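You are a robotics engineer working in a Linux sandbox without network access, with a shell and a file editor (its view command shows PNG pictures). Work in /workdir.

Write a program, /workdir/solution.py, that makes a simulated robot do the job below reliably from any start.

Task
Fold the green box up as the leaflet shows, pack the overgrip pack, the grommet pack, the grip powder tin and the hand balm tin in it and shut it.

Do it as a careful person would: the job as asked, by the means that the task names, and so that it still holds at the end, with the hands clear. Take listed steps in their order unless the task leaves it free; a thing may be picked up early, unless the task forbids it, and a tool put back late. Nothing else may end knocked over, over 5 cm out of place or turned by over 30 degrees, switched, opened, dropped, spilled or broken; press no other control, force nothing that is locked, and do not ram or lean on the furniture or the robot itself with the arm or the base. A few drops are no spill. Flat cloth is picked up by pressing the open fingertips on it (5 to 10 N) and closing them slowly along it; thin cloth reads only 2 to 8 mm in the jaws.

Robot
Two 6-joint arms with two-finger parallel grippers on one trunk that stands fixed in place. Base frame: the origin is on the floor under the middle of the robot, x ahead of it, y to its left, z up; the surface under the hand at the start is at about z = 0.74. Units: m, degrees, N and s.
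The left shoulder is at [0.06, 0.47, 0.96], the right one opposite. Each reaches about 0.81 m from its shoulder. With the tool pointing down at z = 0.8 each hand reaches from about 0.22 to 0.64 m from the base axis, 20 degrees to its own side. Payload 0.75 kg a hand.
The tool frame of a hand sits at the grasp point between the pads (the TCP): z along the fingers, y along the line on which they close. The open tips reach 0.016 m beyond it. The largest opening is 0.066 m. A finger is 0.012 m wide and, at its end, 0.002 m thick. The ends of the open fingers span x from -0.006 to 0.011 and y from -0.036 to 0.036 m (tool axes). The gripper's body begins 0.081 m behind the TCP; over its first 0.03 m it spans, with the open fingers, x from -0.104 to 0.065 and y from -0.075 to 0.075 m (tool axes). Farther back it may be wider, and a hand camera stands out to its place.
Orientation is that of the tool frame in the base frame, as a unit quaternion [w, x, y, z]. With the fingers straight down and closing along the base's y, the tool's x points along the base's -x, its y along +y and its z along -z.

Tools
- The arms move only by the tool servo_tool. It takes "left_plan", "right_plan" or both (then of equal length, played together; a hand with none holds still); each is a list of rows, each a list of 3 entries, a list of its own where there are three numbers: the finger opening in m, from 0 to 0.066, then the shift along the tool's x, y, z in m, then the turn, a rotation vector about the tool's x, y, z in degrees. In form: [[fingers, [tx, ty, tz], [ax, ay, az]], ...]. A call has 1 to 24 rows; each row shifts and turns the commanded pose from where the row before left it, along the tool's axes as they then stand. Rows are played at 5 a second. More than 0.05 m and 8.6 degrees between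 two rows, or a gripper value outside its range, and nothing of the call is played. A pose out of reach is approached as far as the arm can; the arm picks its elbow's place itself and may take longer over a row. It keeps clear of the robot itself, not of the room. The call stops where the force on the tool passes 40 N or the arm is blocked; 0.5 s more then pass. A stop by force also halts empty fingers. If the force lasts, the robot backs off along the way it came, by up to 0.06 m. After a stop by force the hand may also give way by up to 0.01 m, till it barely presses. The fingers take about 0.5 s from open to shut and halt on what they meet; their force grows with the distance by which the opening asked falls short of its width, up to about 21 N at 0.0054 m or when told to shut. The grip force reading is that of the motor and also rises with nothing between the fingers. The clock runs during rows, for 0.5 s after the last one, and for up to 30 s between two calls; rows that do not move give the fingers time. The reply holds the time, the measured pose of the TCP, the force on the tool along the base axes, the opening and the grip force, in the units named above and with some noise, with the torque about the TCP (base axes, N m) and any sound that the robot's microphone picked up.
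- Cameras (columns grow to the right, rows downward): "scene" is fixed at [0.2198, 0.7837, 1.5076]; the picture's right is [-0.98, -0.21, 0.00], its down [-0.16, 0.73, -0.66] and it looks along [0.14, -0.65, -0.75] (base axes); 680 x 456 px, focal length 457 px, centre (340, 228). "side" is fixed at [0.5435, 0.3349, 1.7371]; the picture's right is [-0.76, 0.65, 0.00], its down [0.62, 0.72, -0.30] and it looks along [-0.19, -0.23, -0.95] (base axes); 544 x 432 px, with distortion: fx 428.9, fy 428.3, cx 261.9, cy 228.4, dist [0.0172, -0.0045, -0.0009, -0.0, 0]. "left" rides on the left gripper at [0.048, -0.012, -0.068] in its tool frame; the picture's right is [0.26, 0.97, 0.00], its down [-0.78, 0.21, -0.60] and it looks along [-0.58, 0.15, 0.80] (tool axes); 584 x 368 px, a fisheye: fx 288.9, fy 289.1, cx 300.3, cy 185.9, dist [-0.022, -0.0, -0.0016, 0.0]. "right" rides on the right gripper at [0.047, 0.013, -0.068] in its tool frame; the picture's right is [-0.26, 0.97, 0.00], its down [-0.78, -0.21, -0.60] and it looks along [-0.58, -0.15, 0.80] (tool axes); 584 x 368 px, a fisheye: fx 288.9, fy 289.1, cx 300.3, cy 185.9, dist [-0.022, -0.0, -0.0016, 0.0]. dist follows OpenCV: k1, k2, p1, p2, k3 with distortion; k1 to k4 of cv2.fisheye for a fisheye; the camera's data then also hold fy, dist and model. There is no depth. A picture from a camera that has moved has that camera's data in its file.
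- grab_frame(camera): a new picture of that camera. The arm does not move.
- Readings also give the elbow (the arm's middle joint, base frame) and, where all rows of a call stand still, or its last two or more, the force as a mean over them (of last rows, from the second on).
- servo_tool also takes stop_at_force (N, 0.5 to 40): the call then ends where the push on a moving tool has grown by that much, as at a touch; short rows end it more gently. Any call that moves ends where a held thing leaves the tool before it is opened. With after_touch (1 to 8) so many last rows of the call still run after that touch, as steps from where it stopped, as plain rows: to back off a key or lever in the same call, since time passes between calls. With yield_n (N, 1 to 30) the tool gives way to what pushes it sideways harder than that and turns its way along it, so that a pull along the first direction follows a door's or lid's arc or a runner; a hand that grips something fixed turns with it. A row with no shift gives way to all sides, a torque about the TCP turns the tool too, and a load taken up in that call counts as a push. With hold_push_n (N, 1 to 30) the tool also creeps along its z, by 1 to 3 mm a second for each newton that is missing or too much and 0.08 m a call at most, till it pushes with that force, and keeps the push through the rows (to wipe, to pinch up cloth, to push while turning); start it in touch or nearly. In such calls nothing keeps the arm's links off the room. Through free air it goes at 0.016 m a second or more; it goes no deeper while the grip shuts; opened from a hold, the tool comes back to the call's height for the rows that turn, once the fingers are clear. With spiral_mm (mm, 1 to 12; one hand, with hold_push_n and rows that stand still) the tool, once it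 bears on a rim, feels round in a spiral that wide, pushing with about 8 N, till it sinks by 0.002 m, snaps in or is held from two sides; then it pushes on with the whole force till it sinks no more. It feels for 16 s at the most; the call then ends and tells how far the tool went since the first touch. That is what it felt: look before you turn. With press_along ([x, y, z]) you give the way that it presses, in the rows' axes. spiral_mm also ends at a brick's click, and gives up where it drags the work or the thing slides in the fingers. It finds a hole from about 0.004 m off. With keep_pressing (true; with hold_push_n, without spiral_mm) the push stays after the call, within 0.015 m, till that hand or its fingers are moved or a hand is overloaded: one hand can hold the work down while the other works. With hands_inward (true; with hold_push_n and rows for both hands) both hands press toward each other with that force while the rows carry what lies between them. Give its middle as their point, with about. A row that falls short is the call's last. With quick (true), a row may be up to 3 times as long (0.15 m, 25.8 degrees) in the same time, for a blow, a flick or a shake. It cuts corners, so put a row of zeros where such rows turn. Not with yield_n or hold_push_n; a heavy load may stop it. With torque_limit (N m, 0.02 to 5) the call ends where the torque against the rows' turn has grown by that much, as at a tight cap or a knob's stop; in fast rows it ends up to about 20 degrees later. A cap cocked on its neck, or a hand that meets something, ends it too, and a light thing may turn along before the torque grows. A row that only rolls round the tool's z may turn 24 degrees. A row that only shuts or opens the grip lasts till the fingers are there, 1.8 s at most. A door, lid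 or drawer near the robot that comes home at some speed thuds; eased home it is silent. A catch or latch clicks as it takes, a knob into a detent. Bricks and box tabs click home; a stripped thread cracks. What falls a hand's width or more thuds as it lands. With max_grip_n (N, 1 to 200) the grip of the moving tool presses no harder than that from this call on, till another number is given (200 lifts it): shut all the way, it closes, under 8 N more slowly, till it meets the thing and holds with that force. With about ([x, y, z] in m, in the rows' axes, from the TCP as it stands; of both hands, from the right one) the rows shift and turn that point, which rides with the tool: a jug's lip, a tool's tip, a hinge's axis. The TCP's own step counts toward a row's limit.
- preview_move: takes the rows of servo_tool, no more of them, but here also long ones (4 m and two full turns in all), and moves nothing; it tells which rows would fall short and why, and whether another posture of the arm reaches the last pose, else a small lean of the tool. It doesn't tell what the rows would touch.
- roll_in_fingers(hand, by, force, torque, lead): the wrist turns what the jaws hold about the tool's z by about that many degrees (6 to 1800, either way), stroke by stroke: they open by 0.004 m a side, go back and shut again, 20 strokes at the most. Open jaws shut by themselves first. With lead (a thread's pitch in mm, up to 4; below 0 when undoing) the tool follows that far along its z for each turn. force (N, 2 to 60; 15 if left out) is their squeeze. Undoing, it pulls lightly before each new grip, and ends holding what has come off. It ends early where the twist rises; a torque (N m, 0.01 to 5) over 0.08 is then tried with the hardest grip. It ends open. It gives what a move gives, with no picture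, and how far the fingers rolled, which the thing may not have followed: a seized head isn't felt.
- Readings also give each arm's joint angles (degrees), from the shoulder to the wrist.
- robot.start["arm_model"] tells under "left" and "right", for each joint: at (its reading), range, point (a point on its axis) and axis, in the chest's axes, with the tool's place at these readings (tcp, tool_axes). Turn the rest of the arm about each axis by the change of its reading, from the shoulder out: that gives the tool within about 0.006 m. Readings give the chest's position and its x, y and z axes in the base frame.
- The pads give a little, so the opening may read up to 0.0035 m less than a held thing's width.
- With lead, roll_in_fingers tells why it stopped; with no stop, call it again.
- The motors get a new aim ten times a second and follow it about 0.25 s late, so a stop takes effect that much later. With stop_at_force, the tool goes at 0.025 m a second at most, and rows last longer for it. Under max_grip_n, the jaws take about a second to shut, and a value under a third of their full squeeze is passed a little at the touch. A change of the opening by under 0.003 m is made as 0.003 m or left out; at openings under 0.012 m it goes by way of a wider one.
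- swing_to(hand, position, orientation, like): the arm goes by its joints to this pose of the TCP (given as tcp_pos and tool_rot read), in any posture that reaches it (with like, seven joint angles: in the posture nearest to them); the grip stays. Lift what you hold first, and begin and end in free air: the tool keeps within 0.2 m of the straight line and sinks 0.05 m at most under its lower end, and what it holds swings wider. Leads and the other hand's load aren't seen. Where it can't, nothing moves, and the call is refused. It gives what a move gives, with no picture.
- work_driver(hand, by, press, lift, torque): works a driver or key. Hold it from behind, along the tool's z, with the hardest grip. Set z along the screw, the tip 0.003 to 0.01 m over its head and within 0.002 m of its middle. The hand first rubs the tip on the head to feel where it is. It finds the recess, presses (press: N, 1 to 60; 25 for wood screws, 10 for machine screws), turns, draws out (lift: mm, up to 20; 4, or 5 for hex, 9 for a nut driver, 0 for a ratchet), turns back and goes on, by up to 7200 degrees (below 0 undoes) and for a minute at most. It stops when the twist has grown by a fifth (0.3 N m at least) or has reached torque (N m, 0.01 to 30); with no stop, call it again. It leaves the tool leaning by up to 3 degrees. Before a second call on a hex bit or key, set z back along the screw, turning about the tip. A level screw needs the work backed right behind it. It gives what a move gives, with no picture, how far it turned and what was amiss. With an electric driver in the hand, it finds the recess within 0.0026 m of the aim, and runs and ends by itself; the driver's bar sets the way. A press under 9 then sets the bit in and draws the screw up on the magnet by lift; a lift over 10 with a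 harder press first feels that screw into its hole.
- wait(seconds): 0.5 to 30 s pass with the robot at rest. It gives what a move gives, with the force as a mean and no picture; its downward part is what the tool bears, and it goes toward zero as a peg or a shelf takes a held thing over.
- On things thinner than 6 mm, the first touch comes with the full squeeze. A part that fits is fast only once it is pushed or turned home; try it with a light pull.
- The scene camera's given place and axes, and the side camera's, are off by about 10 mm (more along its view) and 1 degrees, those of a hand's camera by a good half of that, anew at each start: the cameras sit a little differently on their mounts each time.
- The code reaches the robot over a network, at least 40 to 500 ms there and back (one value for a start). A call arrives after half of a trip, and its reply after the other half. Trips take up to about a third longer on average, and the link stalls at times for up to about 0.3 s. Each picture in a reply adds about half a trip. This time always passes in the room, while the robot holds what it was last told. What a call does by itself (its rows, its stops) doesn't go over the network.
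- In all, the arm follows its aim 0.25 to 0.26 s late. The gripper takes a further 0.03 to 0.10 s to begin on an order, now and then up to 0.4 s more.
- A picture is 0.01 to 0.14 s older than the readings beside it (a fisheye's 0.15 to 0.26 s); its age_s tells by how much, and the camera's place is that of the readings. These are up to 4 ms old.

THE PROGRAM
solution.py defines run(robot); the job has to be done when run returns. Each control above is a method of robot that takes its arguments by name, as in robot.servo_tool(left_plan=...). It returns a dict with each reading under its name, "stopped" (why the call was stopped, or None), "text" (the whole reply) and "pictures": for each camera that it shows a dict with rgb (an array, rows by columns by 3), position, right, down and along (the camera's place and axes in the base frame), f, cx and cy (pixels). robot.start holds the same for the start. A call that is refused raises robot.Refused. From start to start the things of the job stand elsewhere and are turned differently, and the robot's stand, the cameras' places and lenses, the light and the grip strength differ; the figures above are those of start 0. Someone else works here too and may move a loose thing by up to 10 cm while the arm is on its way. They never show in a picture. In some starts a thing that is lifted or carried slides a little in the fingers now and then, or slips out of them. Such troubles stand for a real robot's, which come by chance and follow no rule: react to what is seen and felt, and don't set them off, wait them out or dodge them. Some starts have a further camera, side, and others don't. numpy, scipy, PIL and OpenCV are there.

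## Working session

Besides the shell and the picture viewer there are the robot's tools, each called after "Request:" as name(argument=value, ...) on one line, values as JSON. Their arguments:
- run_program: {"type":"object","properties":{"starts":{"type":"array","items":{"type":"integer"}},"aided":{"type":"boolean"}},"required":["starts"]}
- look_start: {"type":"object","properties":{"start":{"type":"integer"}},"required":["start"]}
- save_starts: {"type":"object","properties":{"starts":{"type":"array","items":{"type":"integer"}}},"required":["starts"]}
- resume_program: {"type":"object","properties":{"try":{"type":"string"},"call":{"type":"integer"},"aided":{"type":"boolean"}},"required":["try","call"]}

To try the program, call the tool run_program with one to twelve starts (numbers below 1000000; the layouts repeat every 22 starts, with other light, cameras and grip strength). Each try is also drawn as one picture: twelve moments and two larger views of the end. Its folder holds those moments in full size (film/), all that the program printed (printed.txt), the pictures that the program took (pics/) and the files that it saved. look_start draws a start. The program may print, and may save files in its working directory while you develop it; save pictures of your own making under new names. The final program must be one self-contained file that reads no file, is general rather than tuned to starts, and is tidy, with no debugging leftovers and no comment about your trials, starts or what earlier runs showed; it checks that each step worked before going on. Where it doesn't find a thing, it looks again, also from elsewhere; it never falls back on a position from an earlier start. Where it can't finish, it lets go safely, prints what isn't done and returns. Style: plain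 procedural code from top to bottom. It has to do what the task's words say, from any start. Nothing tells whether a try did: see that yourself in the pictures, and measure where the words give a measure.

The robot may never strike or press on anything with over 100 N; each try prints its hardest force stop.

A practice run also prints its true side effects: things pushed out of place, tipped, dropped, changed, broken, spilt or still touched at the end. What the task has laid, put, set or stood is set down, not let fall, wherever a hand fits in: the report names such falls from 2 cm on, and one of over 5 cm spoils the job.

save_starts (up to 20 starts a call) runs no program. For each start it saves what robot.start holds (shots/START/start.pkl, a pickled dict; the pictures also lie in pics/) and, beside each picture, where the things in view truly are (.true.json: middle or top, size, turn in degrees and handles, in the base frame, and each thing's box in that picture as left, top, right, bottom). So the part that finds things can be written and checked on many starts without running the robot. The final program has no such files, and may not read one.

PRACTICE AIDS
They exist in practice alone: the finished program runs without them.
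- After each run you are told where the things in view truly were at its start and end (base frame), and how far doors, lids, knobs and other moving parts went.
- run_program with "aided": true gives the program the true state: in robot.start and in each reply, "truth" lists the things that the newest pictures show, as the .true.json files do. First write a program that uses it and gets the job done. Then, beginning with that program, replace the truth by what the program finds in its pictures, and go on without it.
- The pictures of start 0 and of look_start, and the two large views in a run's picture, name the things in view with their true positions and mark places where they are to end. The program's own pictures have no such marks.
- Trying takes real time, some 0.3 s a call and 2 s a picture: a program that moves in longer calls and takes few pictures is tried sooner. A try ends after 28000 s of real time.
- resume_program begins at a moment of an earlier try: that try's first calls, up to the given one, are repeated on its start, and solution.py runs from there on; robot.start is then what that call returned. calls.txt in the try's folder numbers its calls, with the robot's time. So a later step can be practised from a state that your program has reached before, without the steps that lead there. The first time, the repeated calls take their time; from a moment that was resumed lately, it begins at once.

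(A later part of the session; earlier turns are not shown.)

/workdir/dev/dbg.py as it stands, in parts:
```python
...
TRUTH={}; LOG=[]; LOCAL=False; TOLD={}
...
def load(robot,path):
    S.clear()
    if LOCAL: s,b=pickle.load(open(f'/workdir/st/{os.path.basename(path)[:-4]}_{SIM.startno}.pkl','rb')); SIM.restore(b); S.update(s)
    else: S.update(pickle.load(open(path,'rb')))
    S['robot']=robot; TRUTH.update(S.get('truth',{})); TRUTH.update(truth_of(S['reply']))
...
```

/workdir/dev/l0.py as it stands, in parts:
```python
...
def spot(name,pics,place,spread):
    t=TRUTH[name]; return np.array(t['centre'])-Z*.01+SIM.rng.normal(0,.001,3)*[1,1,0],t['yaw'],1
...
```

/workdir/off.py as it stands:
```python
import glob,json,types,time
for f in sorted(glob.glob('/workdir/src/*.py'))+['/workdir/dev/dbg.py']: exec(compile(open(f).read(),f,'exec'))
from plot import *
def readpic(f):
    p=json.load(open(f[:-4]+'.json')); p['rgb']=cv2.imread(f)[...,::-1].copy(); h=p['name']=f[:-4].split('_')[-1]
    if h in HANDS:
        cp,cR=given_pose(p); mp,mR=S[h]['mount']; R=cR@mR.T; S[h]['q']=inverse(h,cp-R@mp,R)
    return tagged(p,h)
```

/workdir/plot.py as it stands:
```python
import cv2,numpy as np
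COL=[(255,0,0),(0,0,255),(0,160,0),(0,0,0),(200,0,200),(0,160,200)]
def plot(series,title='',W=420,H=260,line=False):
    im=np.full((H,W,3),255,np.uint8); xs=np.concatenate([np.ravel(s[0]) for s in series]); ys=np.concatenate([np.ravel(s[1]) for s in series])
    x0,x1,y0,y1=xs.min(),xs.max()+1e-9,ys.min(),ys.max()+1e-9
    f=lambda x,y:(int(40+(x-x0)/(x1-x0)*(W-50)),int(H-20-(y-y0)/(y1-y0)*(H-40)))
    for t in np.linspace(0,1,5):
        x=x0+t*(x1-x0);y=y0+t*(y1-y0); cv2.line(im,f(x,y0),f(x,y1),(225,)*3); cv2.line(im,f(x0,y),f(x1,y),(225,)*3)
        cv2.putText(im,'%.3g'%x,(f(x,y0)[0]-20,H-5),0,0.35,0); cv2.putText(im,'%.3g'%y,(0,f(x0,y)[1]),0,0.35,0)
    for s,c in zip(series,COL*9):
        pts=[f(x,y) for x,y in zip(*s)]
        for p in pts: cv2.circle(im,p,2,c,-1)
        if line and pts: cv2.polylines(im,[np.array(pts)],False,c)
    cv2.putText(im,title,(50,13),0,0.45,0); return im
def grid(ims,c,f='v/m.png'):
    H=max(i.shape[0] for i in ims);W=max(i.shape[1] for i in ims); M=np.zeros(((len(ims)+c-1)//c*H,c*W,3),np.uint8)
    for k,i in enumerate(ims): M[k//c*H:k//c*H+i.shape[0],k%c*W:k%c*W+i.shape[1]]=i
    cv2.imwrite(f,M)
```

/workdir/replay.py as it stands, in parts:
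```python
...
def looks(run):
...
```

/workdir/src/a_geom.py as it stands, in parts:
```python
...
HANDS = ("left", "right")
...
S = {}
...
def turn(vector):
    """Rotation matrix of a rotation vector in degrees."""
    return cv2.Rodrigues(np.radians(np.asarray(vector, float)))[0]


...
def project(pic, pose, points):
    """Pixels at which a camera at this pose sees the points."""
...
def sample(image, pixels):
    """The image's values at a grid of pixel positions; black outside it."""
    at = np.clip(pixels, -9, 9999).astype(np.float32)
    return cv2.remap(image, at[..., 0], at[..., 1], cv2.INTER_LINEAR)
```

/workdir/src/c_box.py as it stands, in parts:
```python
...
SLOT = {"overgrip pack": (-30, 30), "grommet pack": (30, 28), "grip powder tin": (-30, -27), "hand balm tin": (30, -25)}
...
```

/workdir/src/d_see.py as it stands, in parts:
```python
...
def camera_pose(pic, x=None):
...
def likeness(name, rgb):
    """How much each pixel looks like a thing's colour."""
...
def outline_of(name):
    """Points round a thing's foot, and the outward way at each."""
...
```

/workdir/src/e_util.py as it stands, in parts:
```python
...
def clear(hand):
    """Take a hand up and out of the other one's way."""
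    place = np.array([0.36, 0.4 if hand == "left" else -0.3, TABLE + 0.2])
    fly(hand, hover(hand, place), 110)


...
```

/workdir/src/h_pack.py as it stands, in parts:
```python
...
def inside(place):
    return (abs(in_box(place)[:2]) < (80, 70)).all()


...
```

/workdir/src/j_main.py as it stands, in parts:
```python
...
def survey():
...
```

```bash
cd /workdir && cat src/f_fold.py src/i_shut.py; ls runs/057_start35 | head -30; cat dev/dbg.py | head -80
```

```text
# ---------------------------------------------------------------- folding

SET = 0.63       # the share of a fold, beyond 12 degrees, that a crease keeps
HEADING = -8     # the box's heading that suits both arms

# Where the box is towed for each stage: the side to take, x, the least y, and the mm to keep free before it.
FOR_SIDES = ("right side", 0.39, 0.2, 215)
FOR_FRONT = ("left side", 0.37, 0.2, 215)
FOR_LID = ("left side", 0.368, 0.11, 92)

# Where the fingers straddle each small panel: a point on its crease, its way out and its length.
STRADDLE = {"lid flap": ((0, 272.5), Y, 45.1), "inner wall": ((0, -136.3), -Y, 52.0)}
for sx, flank in FLANK.items():
    STRADDLE[flank + " side"] = ((86.5 * sx, 0), sx * X, 53.2)
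    STRADDLE[flank + " lid wing"] = ((82.5 * sx, 217), sx * X, 44.7)


def straddle(root, out, back, tilt, gap, force=0):
    """The aim with one fingertip on the card behind a crease and the other out beyond the panel."""
    def aim_at(lean, back, tilt, gap, force):
        axes = tool(0, 0, -90 * abs(out[0])) @ turn(Y * lean)
        side = np.sign(axes[:, 1] @ box_axes() @ out)
        point = np.r_[root, 3 + 2.4 * sin(max(tilt, 0)) + 4.8 * abs(sin(lean))] - back * out
        return finger(point, turn(box_axes() @ np.cross(out, Z) * tilt) @ axes, -side, min(66, gap), -force * Z)

    lean = easiest("left", lambda lean: [aim_at(lean, 5, a, 60, 20) for a in (0, 45)], (0, -8, 8, -16, 16))
    return aim_at(lean, back, tilt, gap, force)


def land(hand, aim):
    """Come down onto the card and build up the aim's push."""
    fly(hand, raised(aim, 8), 75)
    move(hand, raised(aim, 0), between(raised(aim, 0), aim, 0.5), aim, step=0.003, free=False)


def pry(crease, tries):
    """Pin the card with one finger, press the other on a panel's edge and rock the hand to raise it."""
    (root, out, length), rest = STRADDLE[crease], max(0, slope(crease))
    reach = length * (cos(rest) - 0.1 * sin(rest))
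    back, force, low = min(12, 62.5 - reach), (22, 22, 22, 25, 20, 27)[tries % 6], -2 - (tries % 3) * (rest < 5)
    land("left", straddle(root, out, back, low, back + reach + 6, force))
    steps = [(low, 0), (low, 4.5), (low, 4.5), (0, 4.5), (2, 4.5), (4, 7.5)] + [(tilt, 7.5) for tilt in range(6, 45, 4)]
    aims = [straddle(root, out, back, tilt, back + reach - squeeze, force) for tilt, squeeze in steps]
    move("left", *[aim for aim in aims if room("left", aim) > -1], step=0.002, free=False)
    tell('rocked', 'left')
    pause(2)
    tip, axes, opening, push = S["left"]["aim"]
    move("left", (tip + axes[:, 1] * np.sign(axes[2, 1]) * (OPEN - opening) / 2, axes, OPEN, push / 2), step=0.004, free=False)
    lift_off("left", 25)


def upright(crease):
    """Pin the card with one finger and draw a half-raised panel upright with the other."""
    root, out, _ = STRADDLE[crease]
    back, steps = (16, [(0, 34), (8, 19)]) if crease == "inner wall" else (11, [(0, 32), (10, 14), (26, 12)])
    land("left", straddle(root, out, back, 0, 66, 18))
    move("left", *[straddle(root, out, back, tilt, gap, 18) for tilt, gap in steps], step=0.002, free=False)
    pause(2)
    tell('upright', 'left')
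    move("left", straddle(root, out, back, 0, 55 if crease == "inner wall" else 36, 10), step=0.004, free=False)
    lift_off("left", 60)
    S["x"][INDEX[crease]] = 47 if crease == "inner wall" else max(61, angle(crease))


def pinching(crease, slant, force=0, tilt=48):
    """The shut hand's aim on a panel that stands at a slant."""
    root, out, length = STRADDLE[crease]
    point = np.r_[root, 1.5] + (length - 15) * (cos(slant) * out + sin(slant) * Z)
    return finger(point, straddle(root, out, 0, min(tilt, slant - 84), 0)[1], 0, 0, -force * Z)


def pinch(crease):
    """Take a raised panel by its faces."""
    root, out, length = STRADDLE[crease]
    around = raised(straddle(root, out, 15, 0, 48), length - 20)
    if np.linalg.norm(S["left"]["aim"][0] - around[0]) > 0.03:
        fly("left", around, 75)
    move("left", around, *[pinching(crease, 84)] * 3, free=False)
    tell('pinched', 'left')


def release(crease):
    root, out, length = STRADDLE[crease]
    around = raised(straddle(root, out, 15, 0, 30), length - 16)
    move("left", around, around, raised(around, 35), step=0.015)


def bend(crease, most):
    """Pinch an upright panel and bend it over so far that it stays up."""
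    tilt = easiest("left", lambda tilt: [pinching(crease, most, 15, tilt)], (48, 43, 38, 33, 28))
    pinch(crease)
    move("left", *[pinching(crease, a, 4, tilt) for a in np.linspace(90, 86 + tilt, 6)], step=0.005, free=False)
    move("left", *[pinching(crease, a, 11, tilt) for a in np.linspace(90 + tilt, most, 6)],
         step=0.004, free=False, max_grip_n=8)
    pause(5)
    tell('bent', 'left')
    move("left", *[pinching(crease, a, 0, tilt) for a in np.linspace(most, 90, 7)],
         step=0.006, free=False, max_grip_n=200)
    release(crease)
    S["x"][INDEX[crease]] = SET * (most - 12)


def slope(crease):
    return angle(crease) + angle("wall top") * (crease == "inner wall")


def measure(crease):
    """Find a panel's angle: from where the hand is while it lies low, else from above."""
    (root, out, _), expected = STRADDLE[crease], angle(crease)
    if expected > 45 or not glance("left", [crease], 0.72) or angle(crease) > 50:
        S["x"][INDEX[crease]] = expected
        look(crease, over=root - 20 * out[:2])


def fold(crease, least, most=None, home=None):
    """Work a panel's crease until it stands by itself at the least angle or more."""
    for tries in range(24):
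        if slope(crease) >= least:
            return
        if home and tries % 6 == 5:
            tow(*home)
        with attempt("left"):
            if slope(crease) < 29:
                pry(crease, tries)
            elif slope(crease) < 52 or not most:
                upright(crease)
            else:
                bend(crease, most)
        measure(crease)
    raise RuntimeError(f"the {crease} does not come up")


def drag(hand, pose):
    """Slide the box, held by one hand, to another place on the table."""
    tip, axes, opening, push = S[hand]["aim"]
    grip, own, start, aims = in_box(tip), box_axes().T @ axes, S["x"][:3].copy(), []
    for t in np.linspace(0.2, 1, 5):
        S["x"][:3] = start + t * (pose - start)
        aims.append((at(*grip), box_axes() @ own, opening, push))
    move(hand, *aims, step=0.008, free=False)


def clear_of_board(x, least, front):
    """The box's pose, no farther left than needed, that leaves so many mm free before the floor's middle."""
    place, heading = S["board"]
    corners = place + np.array([(a, b, 0) for a in np.linspace(-0.5, 0.5, 9) for b in np.linspace(-0.5, 0.5, 13)]
                               ) * SIZE["board"] @ turn(Z * heading).T / 1000
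    for y in np.arange(least, 0.36, 0.005):
        near = (corners - [x, y, 0]) @ turn(Z * HEADING) * 1000
        if not ((abs(near[:, 0]) < 100) & (near[:, 1] > -front)).any():
            break
    return np.array([x, y, HEADING])


def tow(crease, x, least, front):
    """Draw the box by a raised side to where both hands work well on it."""
    pose = clear_of_board(x, least, front)
    for _ in range(3):
        if (abs(S["x"][:3] - pose) < (0.014, 0.016, 6)).all():
            return
        with attempt("left"):
            pinch(crease)
            drag("left", pose)
            release(crease)
        look(crease, over=(STRADDLE[crease][0][0] * 0.7, 0))


# A finger's sweeps round an ear: the ear's angle, and the hand's twist, opening, lean and tilt.
FIRST_SWEEP = np.array([(-15, 90, 66, 18, 2), (33, 90, 25, 18, 2), (50, 65, 16, 18, 2), (62, 45, 20, 14, 2),
                        (95, 30, 28, 5, 2), (108, 20, 33, 0, 2), (132, 10, 46, 0, 2)]).T
SECOND_SWEEP = np.array([(42, 146, 65, 14, 3), (70, 136, 46, 14, 3), (100, 112, 31, 14, 6), (125, 78, 37, 14, 12),
                         (145, 63, 58, 14, 18), (156, 56, 66, 14, 20)]).T


def turn_ear(sx, sy):
    """Pin the card beside an ear with one finger, and sweep the ear in with the other like a pair of compasses."""
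    rest = angle(ear_name(sx, sy))
    second = rest > 48
    sweep, pin, most = (SECOND_SWEEP, (11, 60), 156) if second else (FIRST_SWEEP, (39, 119), 112)
    flip = -1 if second and sx * sy > 0 else 1

    def aim_at(a):
        twist, gap, lean, tilt = (np.interp(a, sweep[0], row) for row in sweep[1:])
        axes = tool(0, 0, twist * sx * sy) @ turn(X * tilt * sy) @ turn(Y * (lean * sx - 4 * flip)) * [flip, flip, 1]
        return finger((pin[0] * sx, pin[1] * sy, 4), axes, sy * flip, gap, -17 * Z)

    land("left", aim_at(rest - 22))
    move("left", *[aim_at(a) for a in np.linspace(rest - 10, most, 20)], step=0.006, free=False)
    pause(4)
    tell('swept', 'left')
    S["x"][INDEX[ear_name(sx, sy)]] = SET * (most - 20)
    move("left", *[aim_at(a) for a in np.linspace(most, SET * (most - 20), 10)], step=0.006, free=False)
    lift_off("left", 70)


def square_side(sx, least):
    """Draw a side back upright if the ears have pushed it out."""
    side = FLANK[sx] + " side"
    root, out, _ = STRADDLE[side]
    for _ in range(2):
        if angle(side) >= least:
            return
        with attempt("left"):
            land("left", straddle(root, out, 25, 0, 62, 14))
            move("left", *[straddle(root, out, 25, 0, gap, 14) for gap in (17, 17, 17, 36)], step=0.003, free=False)
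            lift_off("left", 70)
        look(side, ear_name(sx, -1), ear_name(sx, 1), over=(56 * sx, 0))


def ear_name(sx, sy):
    return FLANK[sx] + (" back ear" if sy > 0 else " front ear")


def fold_ear(sx, sy, least):
    """Sweep an ear until it stays turned in by the least angle or more."""
    side, ear = FLANK[sx] + " side", ear_name(sx, sy)
    for _ in range(4):
        if angle(ear) >= least:
            return
        if not locked(side):
            square_side(sx, 74)
            tow(*FOR_FRONT)
        with attempt("left"):
            turn_ear(sx, sy)
        look(*[side] * (not locked(side)), ear, over=(56 * sx, 40 * sy))
    if angle(ear) < least - 8:
        raise RuntimeError(f"the {ear} does not turn in")


def fold_sides():
    fold("right side", 76, 150)
    tow(*FOR_SIDES)
    fold("left side", 76, 150, FOR_SIDES)


def fold_ears():
    for least in (49, 78):
        for sx, sy in ((-1, 1), (1, -1), (-1, -1), (1, 1)):
            fold_ear(sx, sy, least)


def fold_lid_flaps():
    for sx in (1, -1):
        fold(FLANK[sx] + " lid wing", 86, 164, FOR_LID)
    fold("lid flap", 50, home=FOR_LID)
    for sx in (-1, 1):
        wing = FLANK[sx] + " lid wing"
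        look(ear_name(sx, 1), over=(56 * sx, 60))
        fold_ear(sx, 1, 82)
        measure(wing)
        if angle(wing) < 89:
            with attempt("left"):
                upright(wing)
            measure(wing)
            fold(wing, 82, 164)
    tow(*FOR_LID)


# ---------------------------------------------------------------- the lid

def from_behind(point, push=(0, 0, 0), gap=0):
    """The aim of the left hand that reaches in from behind the box, its fingers side by side."""
    return finger(point, tool(0, -42, -90), 0, gap, push)


def set_back_wall():
    """Lift the lid by its flap so far that the back wall stays half raised."""
    def pinching(wall, lid, flap, gap=0):
        return finger(on_panel("lid flap", 20, 30, wall, lid, flap, off=0), tool(0, wall + lid + flap - 90), 0, gap)

    fly("left", pinching(0, 0, 72, 40), 90)
    move("left", pinching(0, 0, 72), pinching(0, 0, 72), free=False)
    move("left", pinching(15, 9, 60), pinching(38, 10, 50), pinching(60, 10, 42), pinching(80, 10, 36), step=0.012, free=False)
    pause(2)
    tell('lifted', 'left')
    move("left", pinching(62, 5, 48), pinching(42, 2, 60), pinching(42, 2, 60, 50), pinching(42, 2, 60, 50), step=0.012, free=False)
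    lift_off("left", 45)
    tell('set')


def raise_lid():
    """Hold the box by a side, push the lid upright, and bring it over with its front edge between the fingers."""
    def on_lid(wall, lid, lean, gap=42):
        return finger(on_panel("lid", 42, 120, wall, lid, off=3), tool(0, -lean), 1, gap)

    hold = finger((-86, -36, 41), tool(-3, 39, 90), 0, 0, -6 * Z)
    fly("right", raised(hold, 0, 30), 90)
    move("right", raised(hold, 0), raised(hold, 0), hold, free=False)
    tell('hold', 'right')
    set_back_wall()
    move("left", (at(42, 290, 190), None, 0), (at(42, 300, 75), tool(0, -68)), (at(42, 232, 60),))
    for stage in (32, 2, 72, 0), (50, 4, 72, 0), (68, 7, 72, 0), (86, 9, 76, 0), (86, 9, 76, 46), (88, 10, 50, 46):
        move("left", on_lid(*stage), step=0.012, free=False)
        tell('up', 'left')
    move("right", raised(hold, 0), raised(hold, 0, 24), raised(hold, 0, 24), (at(-86, -64, 72),), (at(-86, -125, 85),), step=0.012)
    for stage in (90, 18, 40), (90, 30, 28), (90, 43, 16), (90, 56, 6), (90, 56, 36):
        move("left", on_lid(*stage), step=0.008, free=False)
        tell('up', 'left')
        check_arrival("left", "the lid")


def tuck_flap():
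    """Back the box with the left hand, and guide the flap in behind the front wall with the right one."""
    def guide(lid, flap, force, gap=55):
        facing = 70 + lid + flap
        return prod(on_panel("lid flap", -35, 26, 90, lid, flap), (0, -force * sin(facing), force * cos(facing)), gap, 10)

    move("right", prod((-35, -130, 150), gap=55, aside=10), raised(guide(54, 66, 0), 16))
    move("right", guide(54, 80, 2), guide(56, 88, 3, 44), step=0.004, free=False)
    tell('taken', 'right')
    move("left", (at(35, 30, 150),), from_behind((0, 90, 130), gap=60), from_behind((-35, 110, 48), gap=60))
    move("left", from_behind((-35, 82, 44), -2 * Y, 60), step=0.005, free=False)
    tell('backed', 'left')
    stages = (62, 94, 3, 34), (66, 105, 4, 33), (71, 105, 4, 33), (77, 102, 4, 36)
    move("right", *[guide(*stage) for stage in stages], step=0.004, free=False)
    tell('guided', 'right', 'left')
    check_arrival("right", "the flap")
    tip, axes, opening, _ = S["right"]["aim"]
    x, y, z = in_box(tip + axes[:, 1] * opening / 2)
    steep = turn(axes[:, 0] * 20) @ axes
    move("right", finger((x, y, z), steep, 1, 46, -2 * Z), finger((x, y, z - 4), steep, 1, 66, -2 * Z), step=0.003, free=False)
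    tell('let go', 'right')
    for z in (62, 56):
        move("right", finger((x, y - 4, z), steep, 1, 66, -4 * Z), step=0.003, free=False)
        tell('press', 'right')
    pause(12)
    tell('pressed', 'right')
    move("left", from_behind((-35, 110, 50), gap=60), from_behind((-35, 120, 120), gap=60), step=0.015)
    lift_off("right", 80)


def see_lid():
    """Find how far the lid is down, from the front and from above."""
    def posture(wall, lid):
        return {**SHUT, "back wall": wall, "lid": lid, "lid flap": 179 - lid if lid > 72 else 66}

    stand_by()
    fly("left", hover("left", at(-60, 0, 250), -10, 0, S["x"][2] - bearing("left", at(-60, 0, 0))), 250)
    pause(5)
    pics = pictures("left") + [picture("right")]
    postures = [posture(88, lid) for lid in (94, 88, 82, 76, 68, 58, 50)] + [posture(70, 55), posture(52, 46)]
    before, results = (S["x"], S["P"]), []
    for angles in postures:
        S["x"], S["P"] = map(np.copy, before)
        for crease, value in angles.items():
            forget(INDEX[crease], 1.5, value)
        forget(PART["box"], [0.01, 0.01, 3])
        fit(pics, box_edges, (20, 12, 6, 3))
        results.append((support(pics, angles), S["x"], S["P"]))
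    _, S["x"], S["P"] = max(results, key=lambda result: result[0])
    tell_look(results, pics)


def shut_lid():
    clear("right")
    look(over=(0, 40))
    clear("left")
    raise_lid()
    tuck_flap()
    see_lid()
    if angle("lid") < 86:
        raise RuntimeError("the lid does not stay shut")


calls.txt
film
film.png
fold_ears.pkl
fold_lid_flaps.pkl
fold_sides.pkl
inner.pkl
lock_front.pkl
log.pkl
out.txt
pics
printed.txt
solution.py
survey.pkl
import pickle, sys, os
np.set_printoptions(precision=1,suppress=True,linewidth=200)
SHORT={'front wall':'F','wall top':'T','inner wall':'I','back wall':'B','lid':'Lid','lid flap':'Fl','left side':'LS','right side':'RS','left front ear':'LFE','left back ear':'LBE','right front ear':'RFE','right back ear':'RBE','left lid wing':'LW','right lid wing':'RW'}
TRUTH={}; LOG=[]; LOCAL=False; TOLD={}
def truth_of(reply):
    return {t['name'].replace('green box ',''):t for t in reply.get('truth') or []}
OUT=[]
def say(*a):
    if LOCAL: print(*a)
    else: OUT.append(' '.join(map(str,a)))
def shot(*a,**k): pass
def vs(v,f='%.0f'): return ','.join(f%x for x in v)
def tell(tag,*hands):
    T=TRUTH; b=T.get('green box',dict(centre=(0,0),yaw=0,tilt=0)); now={SHORT[n]:T[n]['now'] for n in SHORT if n in T}
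    now.update(x=b['centre'][0]*1000,y=b['centre'][1]*1000,yaw=b['yaw'],tilt=b['tilt'])
    s=' '.join(f"{n}={v:.0f}" for n,v in now.items() if abs(v-TOLD.get(n,0))>1.2); TOLD.update({n:v for n,v in now.items() if abs(v-TOLD.get(n,0))>1.2})
    for h in hands: s+=f" |{h[0]} miss {vs(in_box(tip_pose(h)[0])-in_box(S[h]['aim'][0]))} g{S[h]['opening']*1000:.0f}/{S['reply'][h+'_finger_force']:.0f}"+('' if LOCAL else f" F {vs(S['reply'][h+'_contact_force']@box_axes())}")
    if LOCAL:
        if hands: s+=' |'+' '.join(f"{SHORT.get(a,a)}/{SHORT.get(b,b)}:{np.linalg.norm(w):.0f}".replace('left finger','L').replace('right finger','R') for (a,b),w in SIM.contacts().items() if np.linalg.norm(w)>.6 and ('table' not in(a,b) or 'finger' in a+b))
        if SIM.notes: s+=f' !!{SIM.notes}'.replace('np.float64',''); SIM.notes={}
    say(f"[{S.get('calls')}] {tag}: {s}",S['reply']['stopped'] or '',[v for k,v in S['reply'].items() if 'sound' in k or 'heard' in k] or '')
class Counting:
    def __init__(s,r): s.r=r; s.start=r.start; s.Refused=r.Refused; TRUTH.clear(); TOLD.clear(); TRUTH.update(truth_of(r.start))
    def __getattr__(s,n):
        f=getattr(s.r,n)
        def g(**k):
            v=f(**k); S['calls']=S.get('calls',0)+1
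            if v.get('truth'): TRUTH.update(truth_of(v))
            if not LOCAL: LOG.append(dict({k:x for k,x in v.items() if k!='pictures'},call=S['calls'],tool=n,camera=k.get('camera'),x=S['x'].copy(),cmd={h:S[h].get('command') for h in HANDS},aim={h:S[h].get('aim') for h in HANDS},lead={h:S[h].get('lead') for h in HANDS}))
            return v
        return g
def save(name):
    S['truth']=dict(TRUTH)
    if LOCAL: pickle.dump(({k:v for k,v in S.items() if k!='robot'},SIM.state()),open(f'/workdir/st/{name}_{SIM.startno}.pkl','wb'))
    else: pickle.dump({k:v for k,v in S.items() if k!='robot'},open(name+'.pkl','wb')); say('saved',name,'call',S.get('calls')); print(name,S.get('calls'),end='; ')
def load(robot,path):
    S.clear()
    if LOCAL: s,b=pickle.load(open(f'/workdir/st/{os.path.basename(path)[:-4]}_{SIM.startno}.pkl','rb')); SIM.restore(b); S.update(s)
    else: S.update(pickle.load(open(path,'rb')))
    S['robot']=robot; TRUTH.update(S.get('truth',{})); TRUTH.update(truth_of(S['reply']))
def quiet(f):
    def g(robot):
        try: f(Counting(robot))
        except Exception:
            import traceback; say(traceback.format_exc()); print(traceback.format_exc()[-200:])
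        if not LOCAL: open('out.txt','w').write('\n'.join(OUT))
        pickle.dump(LOG,open('log.pkl','wb'))
        pass
    return g
def true_box(): b=TRUTH['green box']; return np.r_[b['centre'][:2],b['yaw']]
def local_begin(robot):
    S.clear(); S.update(robot=robot,left={},right={},x=np.zeros(83),P=np.eye(83)*1e-8,fixed=[]); take_readings(robot.start)
    for h in HANDS: restart_command(h,0.008,0.008)
    S['bias']=np.zeros(3); cheat()
    for h in HANDS: swing(h,*tip_pose(h))
def cheat():
    S['x'][:3]=true_box()+S['bias']+(SIM.rng.normal(0,1,3)*[5e-4,5e-4,.15] if LOCAL else 0)
    for n in CREASES:
        if n in TRUTH: S['x'][INDEX[n]]=TRUTH[n]['now']
def tell_reach(h,track):
    a=min(track,key=lambda a:room(h,a)); say('REACH',h,vs(in_box(a[0])),'q',vs(joints_for(h,a[0]-a[1]@TIP,a[1])))
def where(word):
    for i in range(SIM.d.ncon):
        c=SIM.d.contact[i]; n=[SIM.m.geom(g).name for g in c.geom]
        if any(word in x for x in n): print('   ',n,vs(in_box(c.pos)),'n',vs(c.frame[:3]@box_axes(),'%.2f'),'d %.1f'%(c.dist*1000))
def peek():
    if not LOCAL: S['robot'].grab_frame(camera='scene')
```

```bash
cd /workdir && cat > t31.py <<'E'
import pickle,glob,sys,numpy as np
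for d in sorted(glob.glob('runs/05[3-9]_*')):
    try: s=pickle.load(open(d+'/survey.pkl','rb'))
    except Exception: continue
    T=s['truth']; b=[v for k,v in T.items() if 'board' in k or 'tray' in k]
    if not b: print(d, list(T)); continue
    b=b[0]
    print(d[5:], s['calls'], s['fixed'], np.round((s['board'][0][:2]-b['centre'][:2])*1e3), round((s['board'][1]-b['yaw']+90)%180-90), np.round(b['centre'],3), round(b['yaw']), b.get('size'))
E
python t31.py; ls runs/057_start35/pics | head -40
```

```text
053_start12 50 ['scene', 'side'] [-1. -7.] 0 [ 0.495 -0.144  0.746] -82 [0.15, 0.24, 0.012]
053_start19 50 ['scene', 'side'] [ 2. -6.] 1 [ 0.335 -0.259  0.746] -159 [0.15, 0.24, 0.012]
053_start2 50 ['scene', 'side'] [-8. -3.] 0 [ 0.38  -0.072  0.746] 153 [0.15, 0.24, 0.012]
053_start23 50 ['scene', 'side'] [ 3. -2.] 1 [ 0.415 -0.308  0.746] 148 [0.15, 0.24, 0.012]
053_start3 50 ['scene', 'side'] [ 7. -5.] 0 [ 0.417 -0.214  0.746] -129 [0.15, 0.24, 0.012]
053_start5 50 ['scene', 'side'] [ 2. -8.] -1 [ 0.527 -0.063  0.746] -86 [0.15, 0.24, 0.012]
053_start6 50 ['scene', 'side'] [3. 2.] 0 [ 0.375 -0.164  0.746] 180 [0.15, 0.24, 0.012]
053_start7 50 ['scene', 'side'] [ 4. -2.] 0 [ 0.386 -0.102  0.746] -65 [0.15, 0.24, 0.012]
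053_start9 50 ['scene', 'side'] [3. 5.] 0 [ 0.336 -0.257  0.746] -83 [0.15, 0.24, 0.012]
056_start10 50 ['scene', 'side'] [-0. -3.] 0 [ 0.488 -0.149  0.746] 94 [0.15, 0.24, 0.012]
056_start11 50 ['scene', 'side'] [2. 3.] 0 [ 0.442 -0.141  0.746] 4 [0.15, 0.24, 0.012]
056_start13 50 ['scene', 'side'] [5. 3.] 0 [ 0.342 -0.172  0.746] -159 [0.15, 0.24, 0.012]
056_start14 50 ['scene', 'side'] [11. -5.] -1 [ 0.373 -0.199  0.746] -76 [0.15, 0.24, 0.012]
056_start15 50 ['scene', 'side'] [-5. -1.] 1 [ 0.362 -0.152  0.746] 95 [0.15, 0.24, 0.012]
056_start16 50 ['scene', 'side'] [-7. -1.] 1 [ 0.406 -0.263  0.746] 8 [0.15, 0.24, 0.012]
056_start17 50 ['scene', 'side'] [ 1. -3.] 0 [ 0.407 -0.108  0.746] 5 [0.15, 0.24, 0.012]
056_start24 50 ['scene', 'side'] [ 352. -210.] 57 [ 0.38  -0.072  0.746] 153 [0.15, 0.24, 0.012]
056_start26 50 ['scene', 'side'] [-4. -4.] 0 [ 0.344 -0.089  0.746] -170 [0.15, 0.24, 0.012]
056_start3 50 ['scene', 'side'] [ 7. -5.] 0 [ 0.417 -0.214  0.746] -129 [0.15, 0.24, 0.012]
056_start6 50 ['scene', 'side'] [3. 2.] 0 [ 0.375 -0.164  0.746] 180 [0.15, 0.24, 0.012]
056_start8 50 ['scene', 'side'] [6. 1.] 0 [ 0.369 -0.137  0.746] -25 [0.15, 0.24, 0.012]
057_start18 50 ['scene', 'side'] [-1.  3.] 1 [ 0.485 -0.167  0.746] -101 [0.15, 0.24, 0.012]
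057_start20 50 ['scene', 'side'] [-1.  1.] 1 [ 0.329 -0.179  0.746] -4 [0.15, 0.24, 0.012]
057_start21 50 ['scene', 'side'] [ 279. -208.] 15 [ 0.392 -0.209  0.746] -167 [0.15, 0.24, 0.012]
057_start22 50 ['scene', 'side'] [5. 3.] 1 [ 0.383 -0.146  0.746] -2 [0.15, 0.24, 0.012]
057_start27 50 ['scene', 'side'] [ -1. -11.] -1 [ 0.527 -0.063  0.746] -86 [0.15, 0.24, 0.012]
057_start29 50 ['scene', 'side'] [5. 1.] 1 [ 0.386 -0.102  0.746] -65 [0.15, 0.24, 0.012]
057_start30 50 ['scene', 'side'] [ 2. -2.] 0 [ 0.369 -0.137  0.746] -25 [0.15, 0.24, 0.012]
057_start31 50 ['scene', 'side'] [3. 3.] 0 [ 0.336 -0.257  0.746] -83 [0.15, 0.24, 0.012]
057_start32 50 ['scene', 'side'] [-1.  5.] 0 [ 0.488 -0.149  0.746] 94 [0.15, 0.24, 0.012]
057_start34 56 ['scene', 'side'] [-4. -6.] 0 [ 0.495 -0.144  0.746] -82 [0.15, 0.24, 0.012]
057_start35 50 ['scene', 'side'] [ 292. -188.] 13 [ 0.342 -0.172  0.746] -159 [0.15, 0.24, 0.012]
057_start41 50 ['scene', 'side'] [2. 3.] 0 [ 0.335 -0.259  0.746] -159 [0.15, 0.24, 0.012]
000_left.json
000_left.png
000_right.json
000_right.png
000_scene.json
000_scene.png
000_side.json
000_side.png
006_scene.json
006_scene.png
008_left.json
008_left.png
011_scene.json
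011_scene.png
013_left.json
013_left.png
016_scene.json
016_scene.png
018_left.json
018_left.png
021_scene.json
021_scene.png
023_left.json
023_left.png
026_scene.json
026_scene.png
028_left.json
028_left.png
032_scene.json
032_scene.png
034_right.json
034_right.png
037_scene.json
037_scene.png
039_right.json
039_right.png
042_scene.json
042_scene.png
044_right.json
044_right.png
```

```bash
cd /workdir && ls runs/057_start35/pics | sed -n 45,62p | tr '\n' ' '; ls shots | tr '\n' ' '; for d in shots/*; do ls $d/pics | grep -c side.png; done | sort | uniq -c; cat mont.py; cat replay.py; cat t27.py
```

```text
052_scene.json 052_scene.png 054_right.json 054_right.png 057_scene.json 057_scene.png 058_side.json 058_side.png 060_right.json 060_right.png 074_scene.json 074_scene.png 075_side.json 075_side.png 077_left.json 077_left.png 087_scene.json 087_scene.png 0 1 10 11 12 13 14 15 16 17 18 19 2 20 21 22 23 3 4 5 6 7 8 9      24 1
import cv2,sys,numpy as np
# mont.py out cols scale files... ; prefix r: rotates by 180
out,cols,sc=sys.argv[1],int(sys.argv[2]),float(sys.argv[3])
ims=[]
for f in sys.argv[4:]:
    im=cv2.imread(f)
    if ('left' in f or 'right' in f) : im=im[::-1,::-1].copy()
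    im=cv2.resize(im,None,fx=sc,fy=sc,interpolation=cv2.INTER_CUBIC if sc>1 else cv2.INTER_AREA)
    cv2.putText(im,f.split('/')[-1][:-4],(5,18),0,0.55,(0,255,255),1); ims.append(im)
H=max(i.shape[0] for i in ims);W=max(i.shape[1] for i in ims)
rows=(len(ims)+cols-1)//cols
M=np.zeros((rows*H,cols*W,3),np.uint8)
for k,i in enumerate(ims): M[k//cols*H:k//cols*H+i.shape[0],k%cols*W:k%cols*W+i.shape[1]]=i
cv2.imwrite(out,M)
"""replay.py state.pkl run [run...] : re-run the vision on the looks of logged runs"""
import os; os.environ['OMP_NUM_THREADS']=os.environ['OPENBLAS_NUM_THREADS']='1'
exec(open('/workdir/off.py').read())
def overlay(pic,sc=1):
    shown,found,miss,pts,_=find_rims(pic,S['x'],3); im=cv2.resize(np.uint8(pic['rgb'][...,::-1]),None,fx=sc,fy=sc)
    for uv,f in zip(project(pic,camera_pose(pic),pts[shown]),found[shown]): cv2.circle(im,tuple(np.int32(np.clip((uv+.5)*sc,-9,9999))),1,(255,255,0) if f else (0,0,255),-1)
    return im
def looks(run):
    L=pickle.load(open(f'runs/{run}/log.pkl','rb')); files=sorted(glob.glob(f'runs/{run}/pics/*.png'),key=lambda f:int(os.path.basename(f).split('_')[0])); files=[f for f in files if '/000_' not in f]
    G=[r for r in L if r['tool']=='grab_frame']
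    if [r['camera'] for r in G]!=[f[:-4].split('_')[-1] for f in files]: files=files[-len(G):]
    group=[]; k=0
    for r in L+[dict(tool='end')]:
        if r['tool']=='grab_frame':
            TRUTH.update(truth_of(r)); p=json.load(open(files[k][:-4]+'.json')); p['rgb']=cv2.imread(files[k])[...,::-1]; group.append(tagged(p,r['camera'])); k+=1; last=r
        else:
            if group and r['tool']!='wait': yield last['call'],group; group=[]
            if r['tool']!='end': TRUTH.update(truth_of(r)); take_readings(r)
if __name__=='__main__':
    S.update(pickle.load(open(sys.argv[1],'rb'))); TRUTH.update(S['truth']); ims=[]; prev={n:angle(n) for n in CREASES}; show=eval(os.environ.get('SHOW','()'))
    for run in sys.argv[2:]:
        for call,pics in looks(run):
            if call<=S['calls'] or len(pics)<2: continue
            if os.environ.get('ONE'): pics=[p for p in pics if p['name']!='side']
            ch=[n for n in CREASES if abs(TRUTH[n]['now']-prev[n])>6 and n!='wall top']; prev={n:TRUTH[n]['now'] for n in CREASES}; t=time.time()
            if TRUTH['wall top']['now']>50 and angle('wall top')<50:
                for n in CREASES:
                    if 'front' in n or 'side' in n or n in('wall top','inner wall'): forget(INDEX[n],.3,TRUTH[n]['now'])
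                ch=[]
            d0=true_box()+S['bias']-S['x'][:3]
            if np.linalg.norm(d0[:2])>.04 or abs(d0[2])>12: search_box(pics[:-1],.16,42); print('  search',vs((true_box()+S['bias']-S['x'][:3])*[1e3,1e3,1]))
            locate(pics,ch)
            print(call,'moved',vs(d0*[1e3,1e3,1]),'err',vs((S['x'][:3]-true_box()-S['bias'])*[1e3,1e3,1],'%.1f'),' '.join('%d/%d'%p['agreement'] for p in pics),' '.join(f"{SHORT[n]}={angle(n):.0f}({TRUTH[n]['now']:.0f})" for n in CREASES if n in ch or abs(angle(n)-TRUTH[n]['now'])>3.5))
            if call in show: ims+=[overlay(p) for p in pics]
    if ims: grid(ims,3)
exec(open('replay.py').read().split("if __name")[0])
run,st,want=sys.argv[1],sys.argv[2],int(sys.argv[3]); inv={v:k for k,v in SHORT.items()}; cr=[inv[c] for c in sys.argv[4:]]
S.update(pickle.load(open(f'runs/{run}/{st}.pkl','rb'))); TRUTH.update(S['truth']); L=pickle.load(open(f'runs/{run}/log.pkl','rb'))
for call,pics in looks(run):
    if call!=want: continue
    S['x']=[r for r in L if r['call']==want][0]['x'].copy(); print('before',vs(S['x'][3:17]))
    locate(pics,cr); print('after ',vs(S['x'][3:17]),'%.2f'%agreement(pics)); print('truth ',vs([TRUTH[n]['now'] for n in CREASES]))
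    grid([overlay(p) for p in pics],3); break
```

```bash
cd /workdir && P=runs/057_start35/pics && python mont.py v/m.png 3 0.9 $P/057_scene.png $P/058_side.png $P/060_right.png; cat off.py
```

```text
import glob,json,types,time
for f in sorted(glob.glob('/workdir/src/*.py'))+['/workdir/dev/dbg.py']: exec(compile(open(f).read(),f,'exec'))
from plot import *
def readpic(f):
    p=json.load(open(f[:-4]+'.json')); p['rgb']=cv2.imread(f)[...,::-1].copy(); h=p['name']=f[:-4].split('_')[-1]
    if h in HANDS:
        cp,cR=given_pose(p); mp,mR=S[h]['mount']; R=cR@mR.T; S[h]['q']=inverse(h,cp-R@mp,R)
    return tagged(p,h)
```

View /workdir/v/m.png

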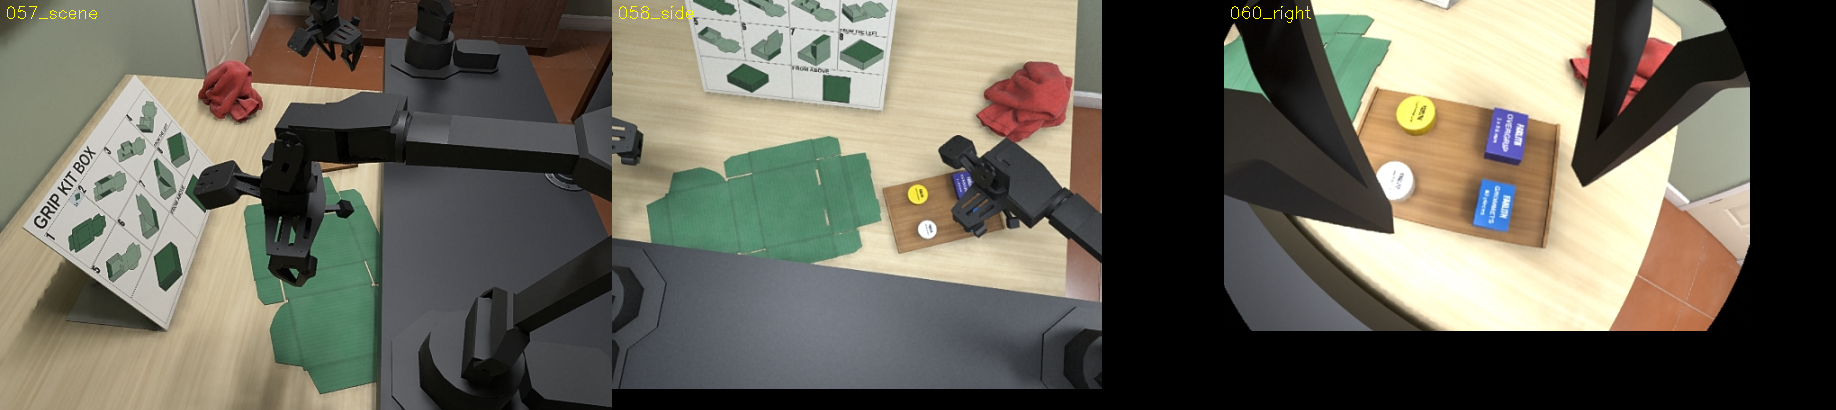

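```bash
cd /workdir && cat > t32.py <<'E'
exec(open('replay.py').read().split("if __name")[0])
run,st,name=sys.argv[1:4]; wants=list(map(int,sys.argv[4:]))
S.update(pickle.load(open(f'runs/{run}/{st}.pkl','rb'))); TRUTH.update(S['truth']); ims=[]
for call,pics in looks(run):
    if call not in wants: continue
    p=pics[-1]; ims.append(np.uint8(p['rgb'][::-1,::-1,::-1]).copy()); l=likeness(name,p['rgb']); ims.append(np.uint8(np.dstack([l/l.max()*255]*3))[::-1,::-1].copy())
    uv=project(p,camera_pose(p),np.array(TRUTH[name]['centre'])+[0,0,.01]).astype(int); hsv=cv2.cvtColor(p['rgb'],cv2.COLOR_RGB2HSV)[uv[1]-25:uv[1]+25,uv[0]-25:uv[0]+25].reshape(-1,3)
    print(np.percentile(hsv*[1,100,1],[10,30,50,70,90],axis=0))
grid(ims,2)
E
python t32.py 057_start34 fold_lid_flaps "overgrip pack" 723
```

```text
[[210.   11.3  49. ]
 [223.6  19.5  65. ]
 [230.6  32.6  86. ]
 [234.7  45.  106. ]
 [237.6  51.  156. ]]
```

View /workdir/v/m.png

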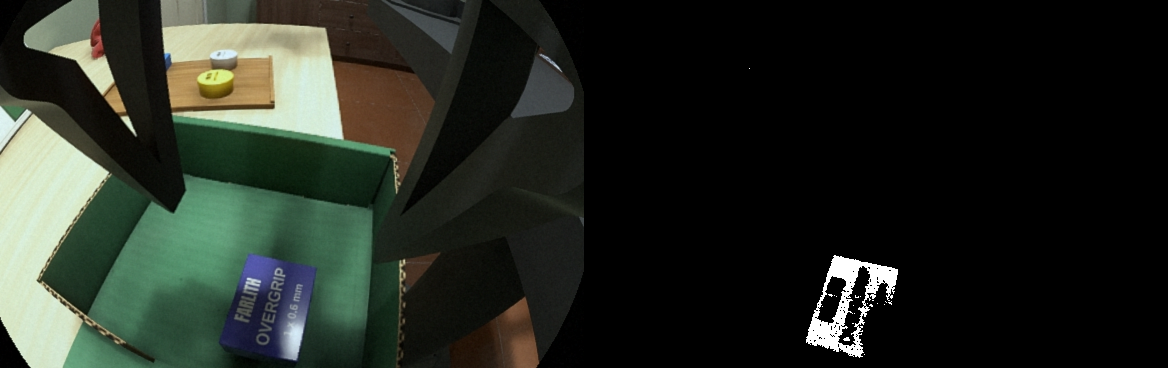

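```bash
cd /workdir && cat > t33.py <<'E'
# collect pictures in which the loose things are looked for
exec(open('replay.py').read().split("if __name")[0])
D=[]
for d in sorted(glob.glob('runs/05[3-9]_*')):
    run=d[5:]
    if not os.path.exists(d+'/survey.pkl'): continue
    S.clear(); S.update(pickle.load(open(d+'/survey.pkl','rb'))); TRUTH.clear(); TRUTH.update(S['truth']); c0=S['calls']
    L={r['call']:r for r in pickle.load(open(d+'/log.pkl','rb'))}
    spots={int(m[0]):m[1] for m in re.findall(r'\[(\d+)\] spot (\D+) \d',open(d+'/out.txt').read())}
    c1=min(spots) if spots else 1e9
    for call,pics in looks(run):
        kind=spots.get(call) or ('board' if call<=c0 else 'table' if call>c1-9 else None)*1 if (call in spots or len(pics)==3 and pics[-1]['name']=='right' and (call<=c0 or call>c1-9)) else None
        if not kind: continue
        for p in pics: p['rgb']=cv2.imencode('.png',np.uint8(p['rgb']))[1]
        D.append(dict(run=run,call=call,kind=kind,pics=pics,x=L[call]['x'],mount={h:S[h]['mount'] for h in HANDS},truth={k:v for k,v in TRUTH.items() if any(w in k for w in('pack','tin','board','green box'))}))
pickle.dump(D,open('st/loose.pkl','wb'))
import collections; print(collections.Counter(d['kind'] for d in D), D[0]['truth'].keys())
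E
time python t33.py
cat > loose.py <<'E'
exec(open('replay.py').read().split("if __name")[0])
def cases(f=lambda d:True):
    for d in pickle.load(open('st/loose.pkl','rb')):
        if not f(d): continue
        S.clear(); S.update(x=d['x'],**{h:dict(mount=d['mount'][h]) for h in HANDS})
        d['truth']['board']=[v for k,v in d['truth'].items() if 'board' in k][0]
        yield d,[dict(p,rgb=np.float32(cv2.imdecode(p['rgb'],1))) for p in d['pics']]
E
cat > t34.py <<'E'
exec(open('loose.py').read())
R={}
for d,pics in cases(lambda d:d['kind'] in SLOT):
    n=d['kind']; t=d['truth'][n]; p=pics[0]; rim,out=outline_of(n)
    place,h,c=spot(n,pics,np.array(t['centre'])-[0,0,.01],.012)
    pts=place+(rim-out*.003)@turn(Z*h).T+Z*.02
    col=sample(p['rgb'],project(p,camera_pose(p),pts[None])); hsv=cv2.cvtColor(col,cv2.COLOR_RGB2HSV)[0]
    R.setdefault((n,bool(inside(place))),[]).append([*np.median(hsv,0)*[1,100,1],np.percentile(hsv[:,1],15)*100,c*100])
for k,v in sorted(R.items()): print(k,len(v)); print(np.percentile(v,[0,5,50,95,100],axis=0).T)
E
time python t34.py
```

```text
Counter({'table': 152, 'grommet pack': 91, 'overgrip pack': 85, 'hand balm tin': 75, 'grip powder tin': 72, 'board': 33}) dict_keys(['green box', 'overgrip pack', 'grommet pack', 'grip powder tin', 'hand balm tin', 'goods board'])
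('grip powder tin', False) 24
[[ 46.1  47.6  49.9  53.   54.6]
 [ 60.4  70.2  81.8  88.6  89. ]
 [153.5 165.3 197.4 253.  254.8]
 [ 34.5  44.5  74.8  82.4  84.1]
 [ 93.2  94.8  96.4  96.4  96.4]]
('grip powder tin', True) 48
[[ 45.4  47.1  49.6  52.5  53.1]
 [ 77.7  81.4  85.2  89.   90. ]
 [124.  128.8 187.4 224.3 254. ]
 [ 65.6  66.1  79.   87.3  88.2]
 [ 94.5  95.   96.4  96.4  96.4]]
('grommet pack', False) 41
[[211.5 211.7 214.2 215.4 215.6]
 [ 41.7  48.3  72.9  77.   77.3]
 [125.1 132.9 200.1 219.6 232.4]
 [ 20.3  22.7  64.   71.5  72.3]
 [ 81.9  86.7  96.4  96.4  96.4]]
('grommet pack', True) 50
[[212.7 213.5 215.5 218.  218.5]
 [ 46.7  49.2  59.8  67.7  69.9]
 [ 90.5  96.8 124.  173.1 179.2]
 [ 13.1  23.7  39.4  55.8  60.8]
 [ 82.8  87.3  96.4  96.4  96.4]]
('hand balm tin', False) 27
[[  0.   28.8  44.1 144.2 192.3]
 [  0.    1.6   7.6  15.2  22.8]
 [  0.  151.6 211.1 249.8 254.8]
 [  0.    0.    6.   13.8  20.3]
 [  0.   92.   98.1  99.2  99.3]]
('hand balm tin', True) 48
[[ 30.9  32.2  41.  149.8 171.3]
 [  1.3   1.7  10.8  17.4  22.5]
 [142.1 164.8 206.5 249.8 254.5]
 [  0.4   0.6   6.3  15.3  20.8]
 [ 78.3  86.4  95.7  98.2  98.9]]
('overgrip pack', False) 29
[[238.6 240.5 244.7 251.  255.7]
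 [ 35.1  37.1  48.   52.7  53.6]
 [102.6 106.2 141.7 179.9 203.5]
 [ 15.1  16.4  41.9  49.5  50.2]
 [ 76.7  79.3  96.4  96.4  96.4]]
('overgrip pack', True) 56
[[234.4 235.4 244.3 257.1 269.3]
 [ 30.4  32.6  44.   51.   53.5]
 [ 63.3  78.2 108.3 157.9 174.5]
 [  8.4  12.4  23.2  45.6  48.9]
 [ 52.9  54.9  78.2  96.2  96.4]]
real	1m56.771s
user	1m18.113s
sys	0m8.058s

real	0m6.937s
user	0m5.835s
sys	0m0.903s
```

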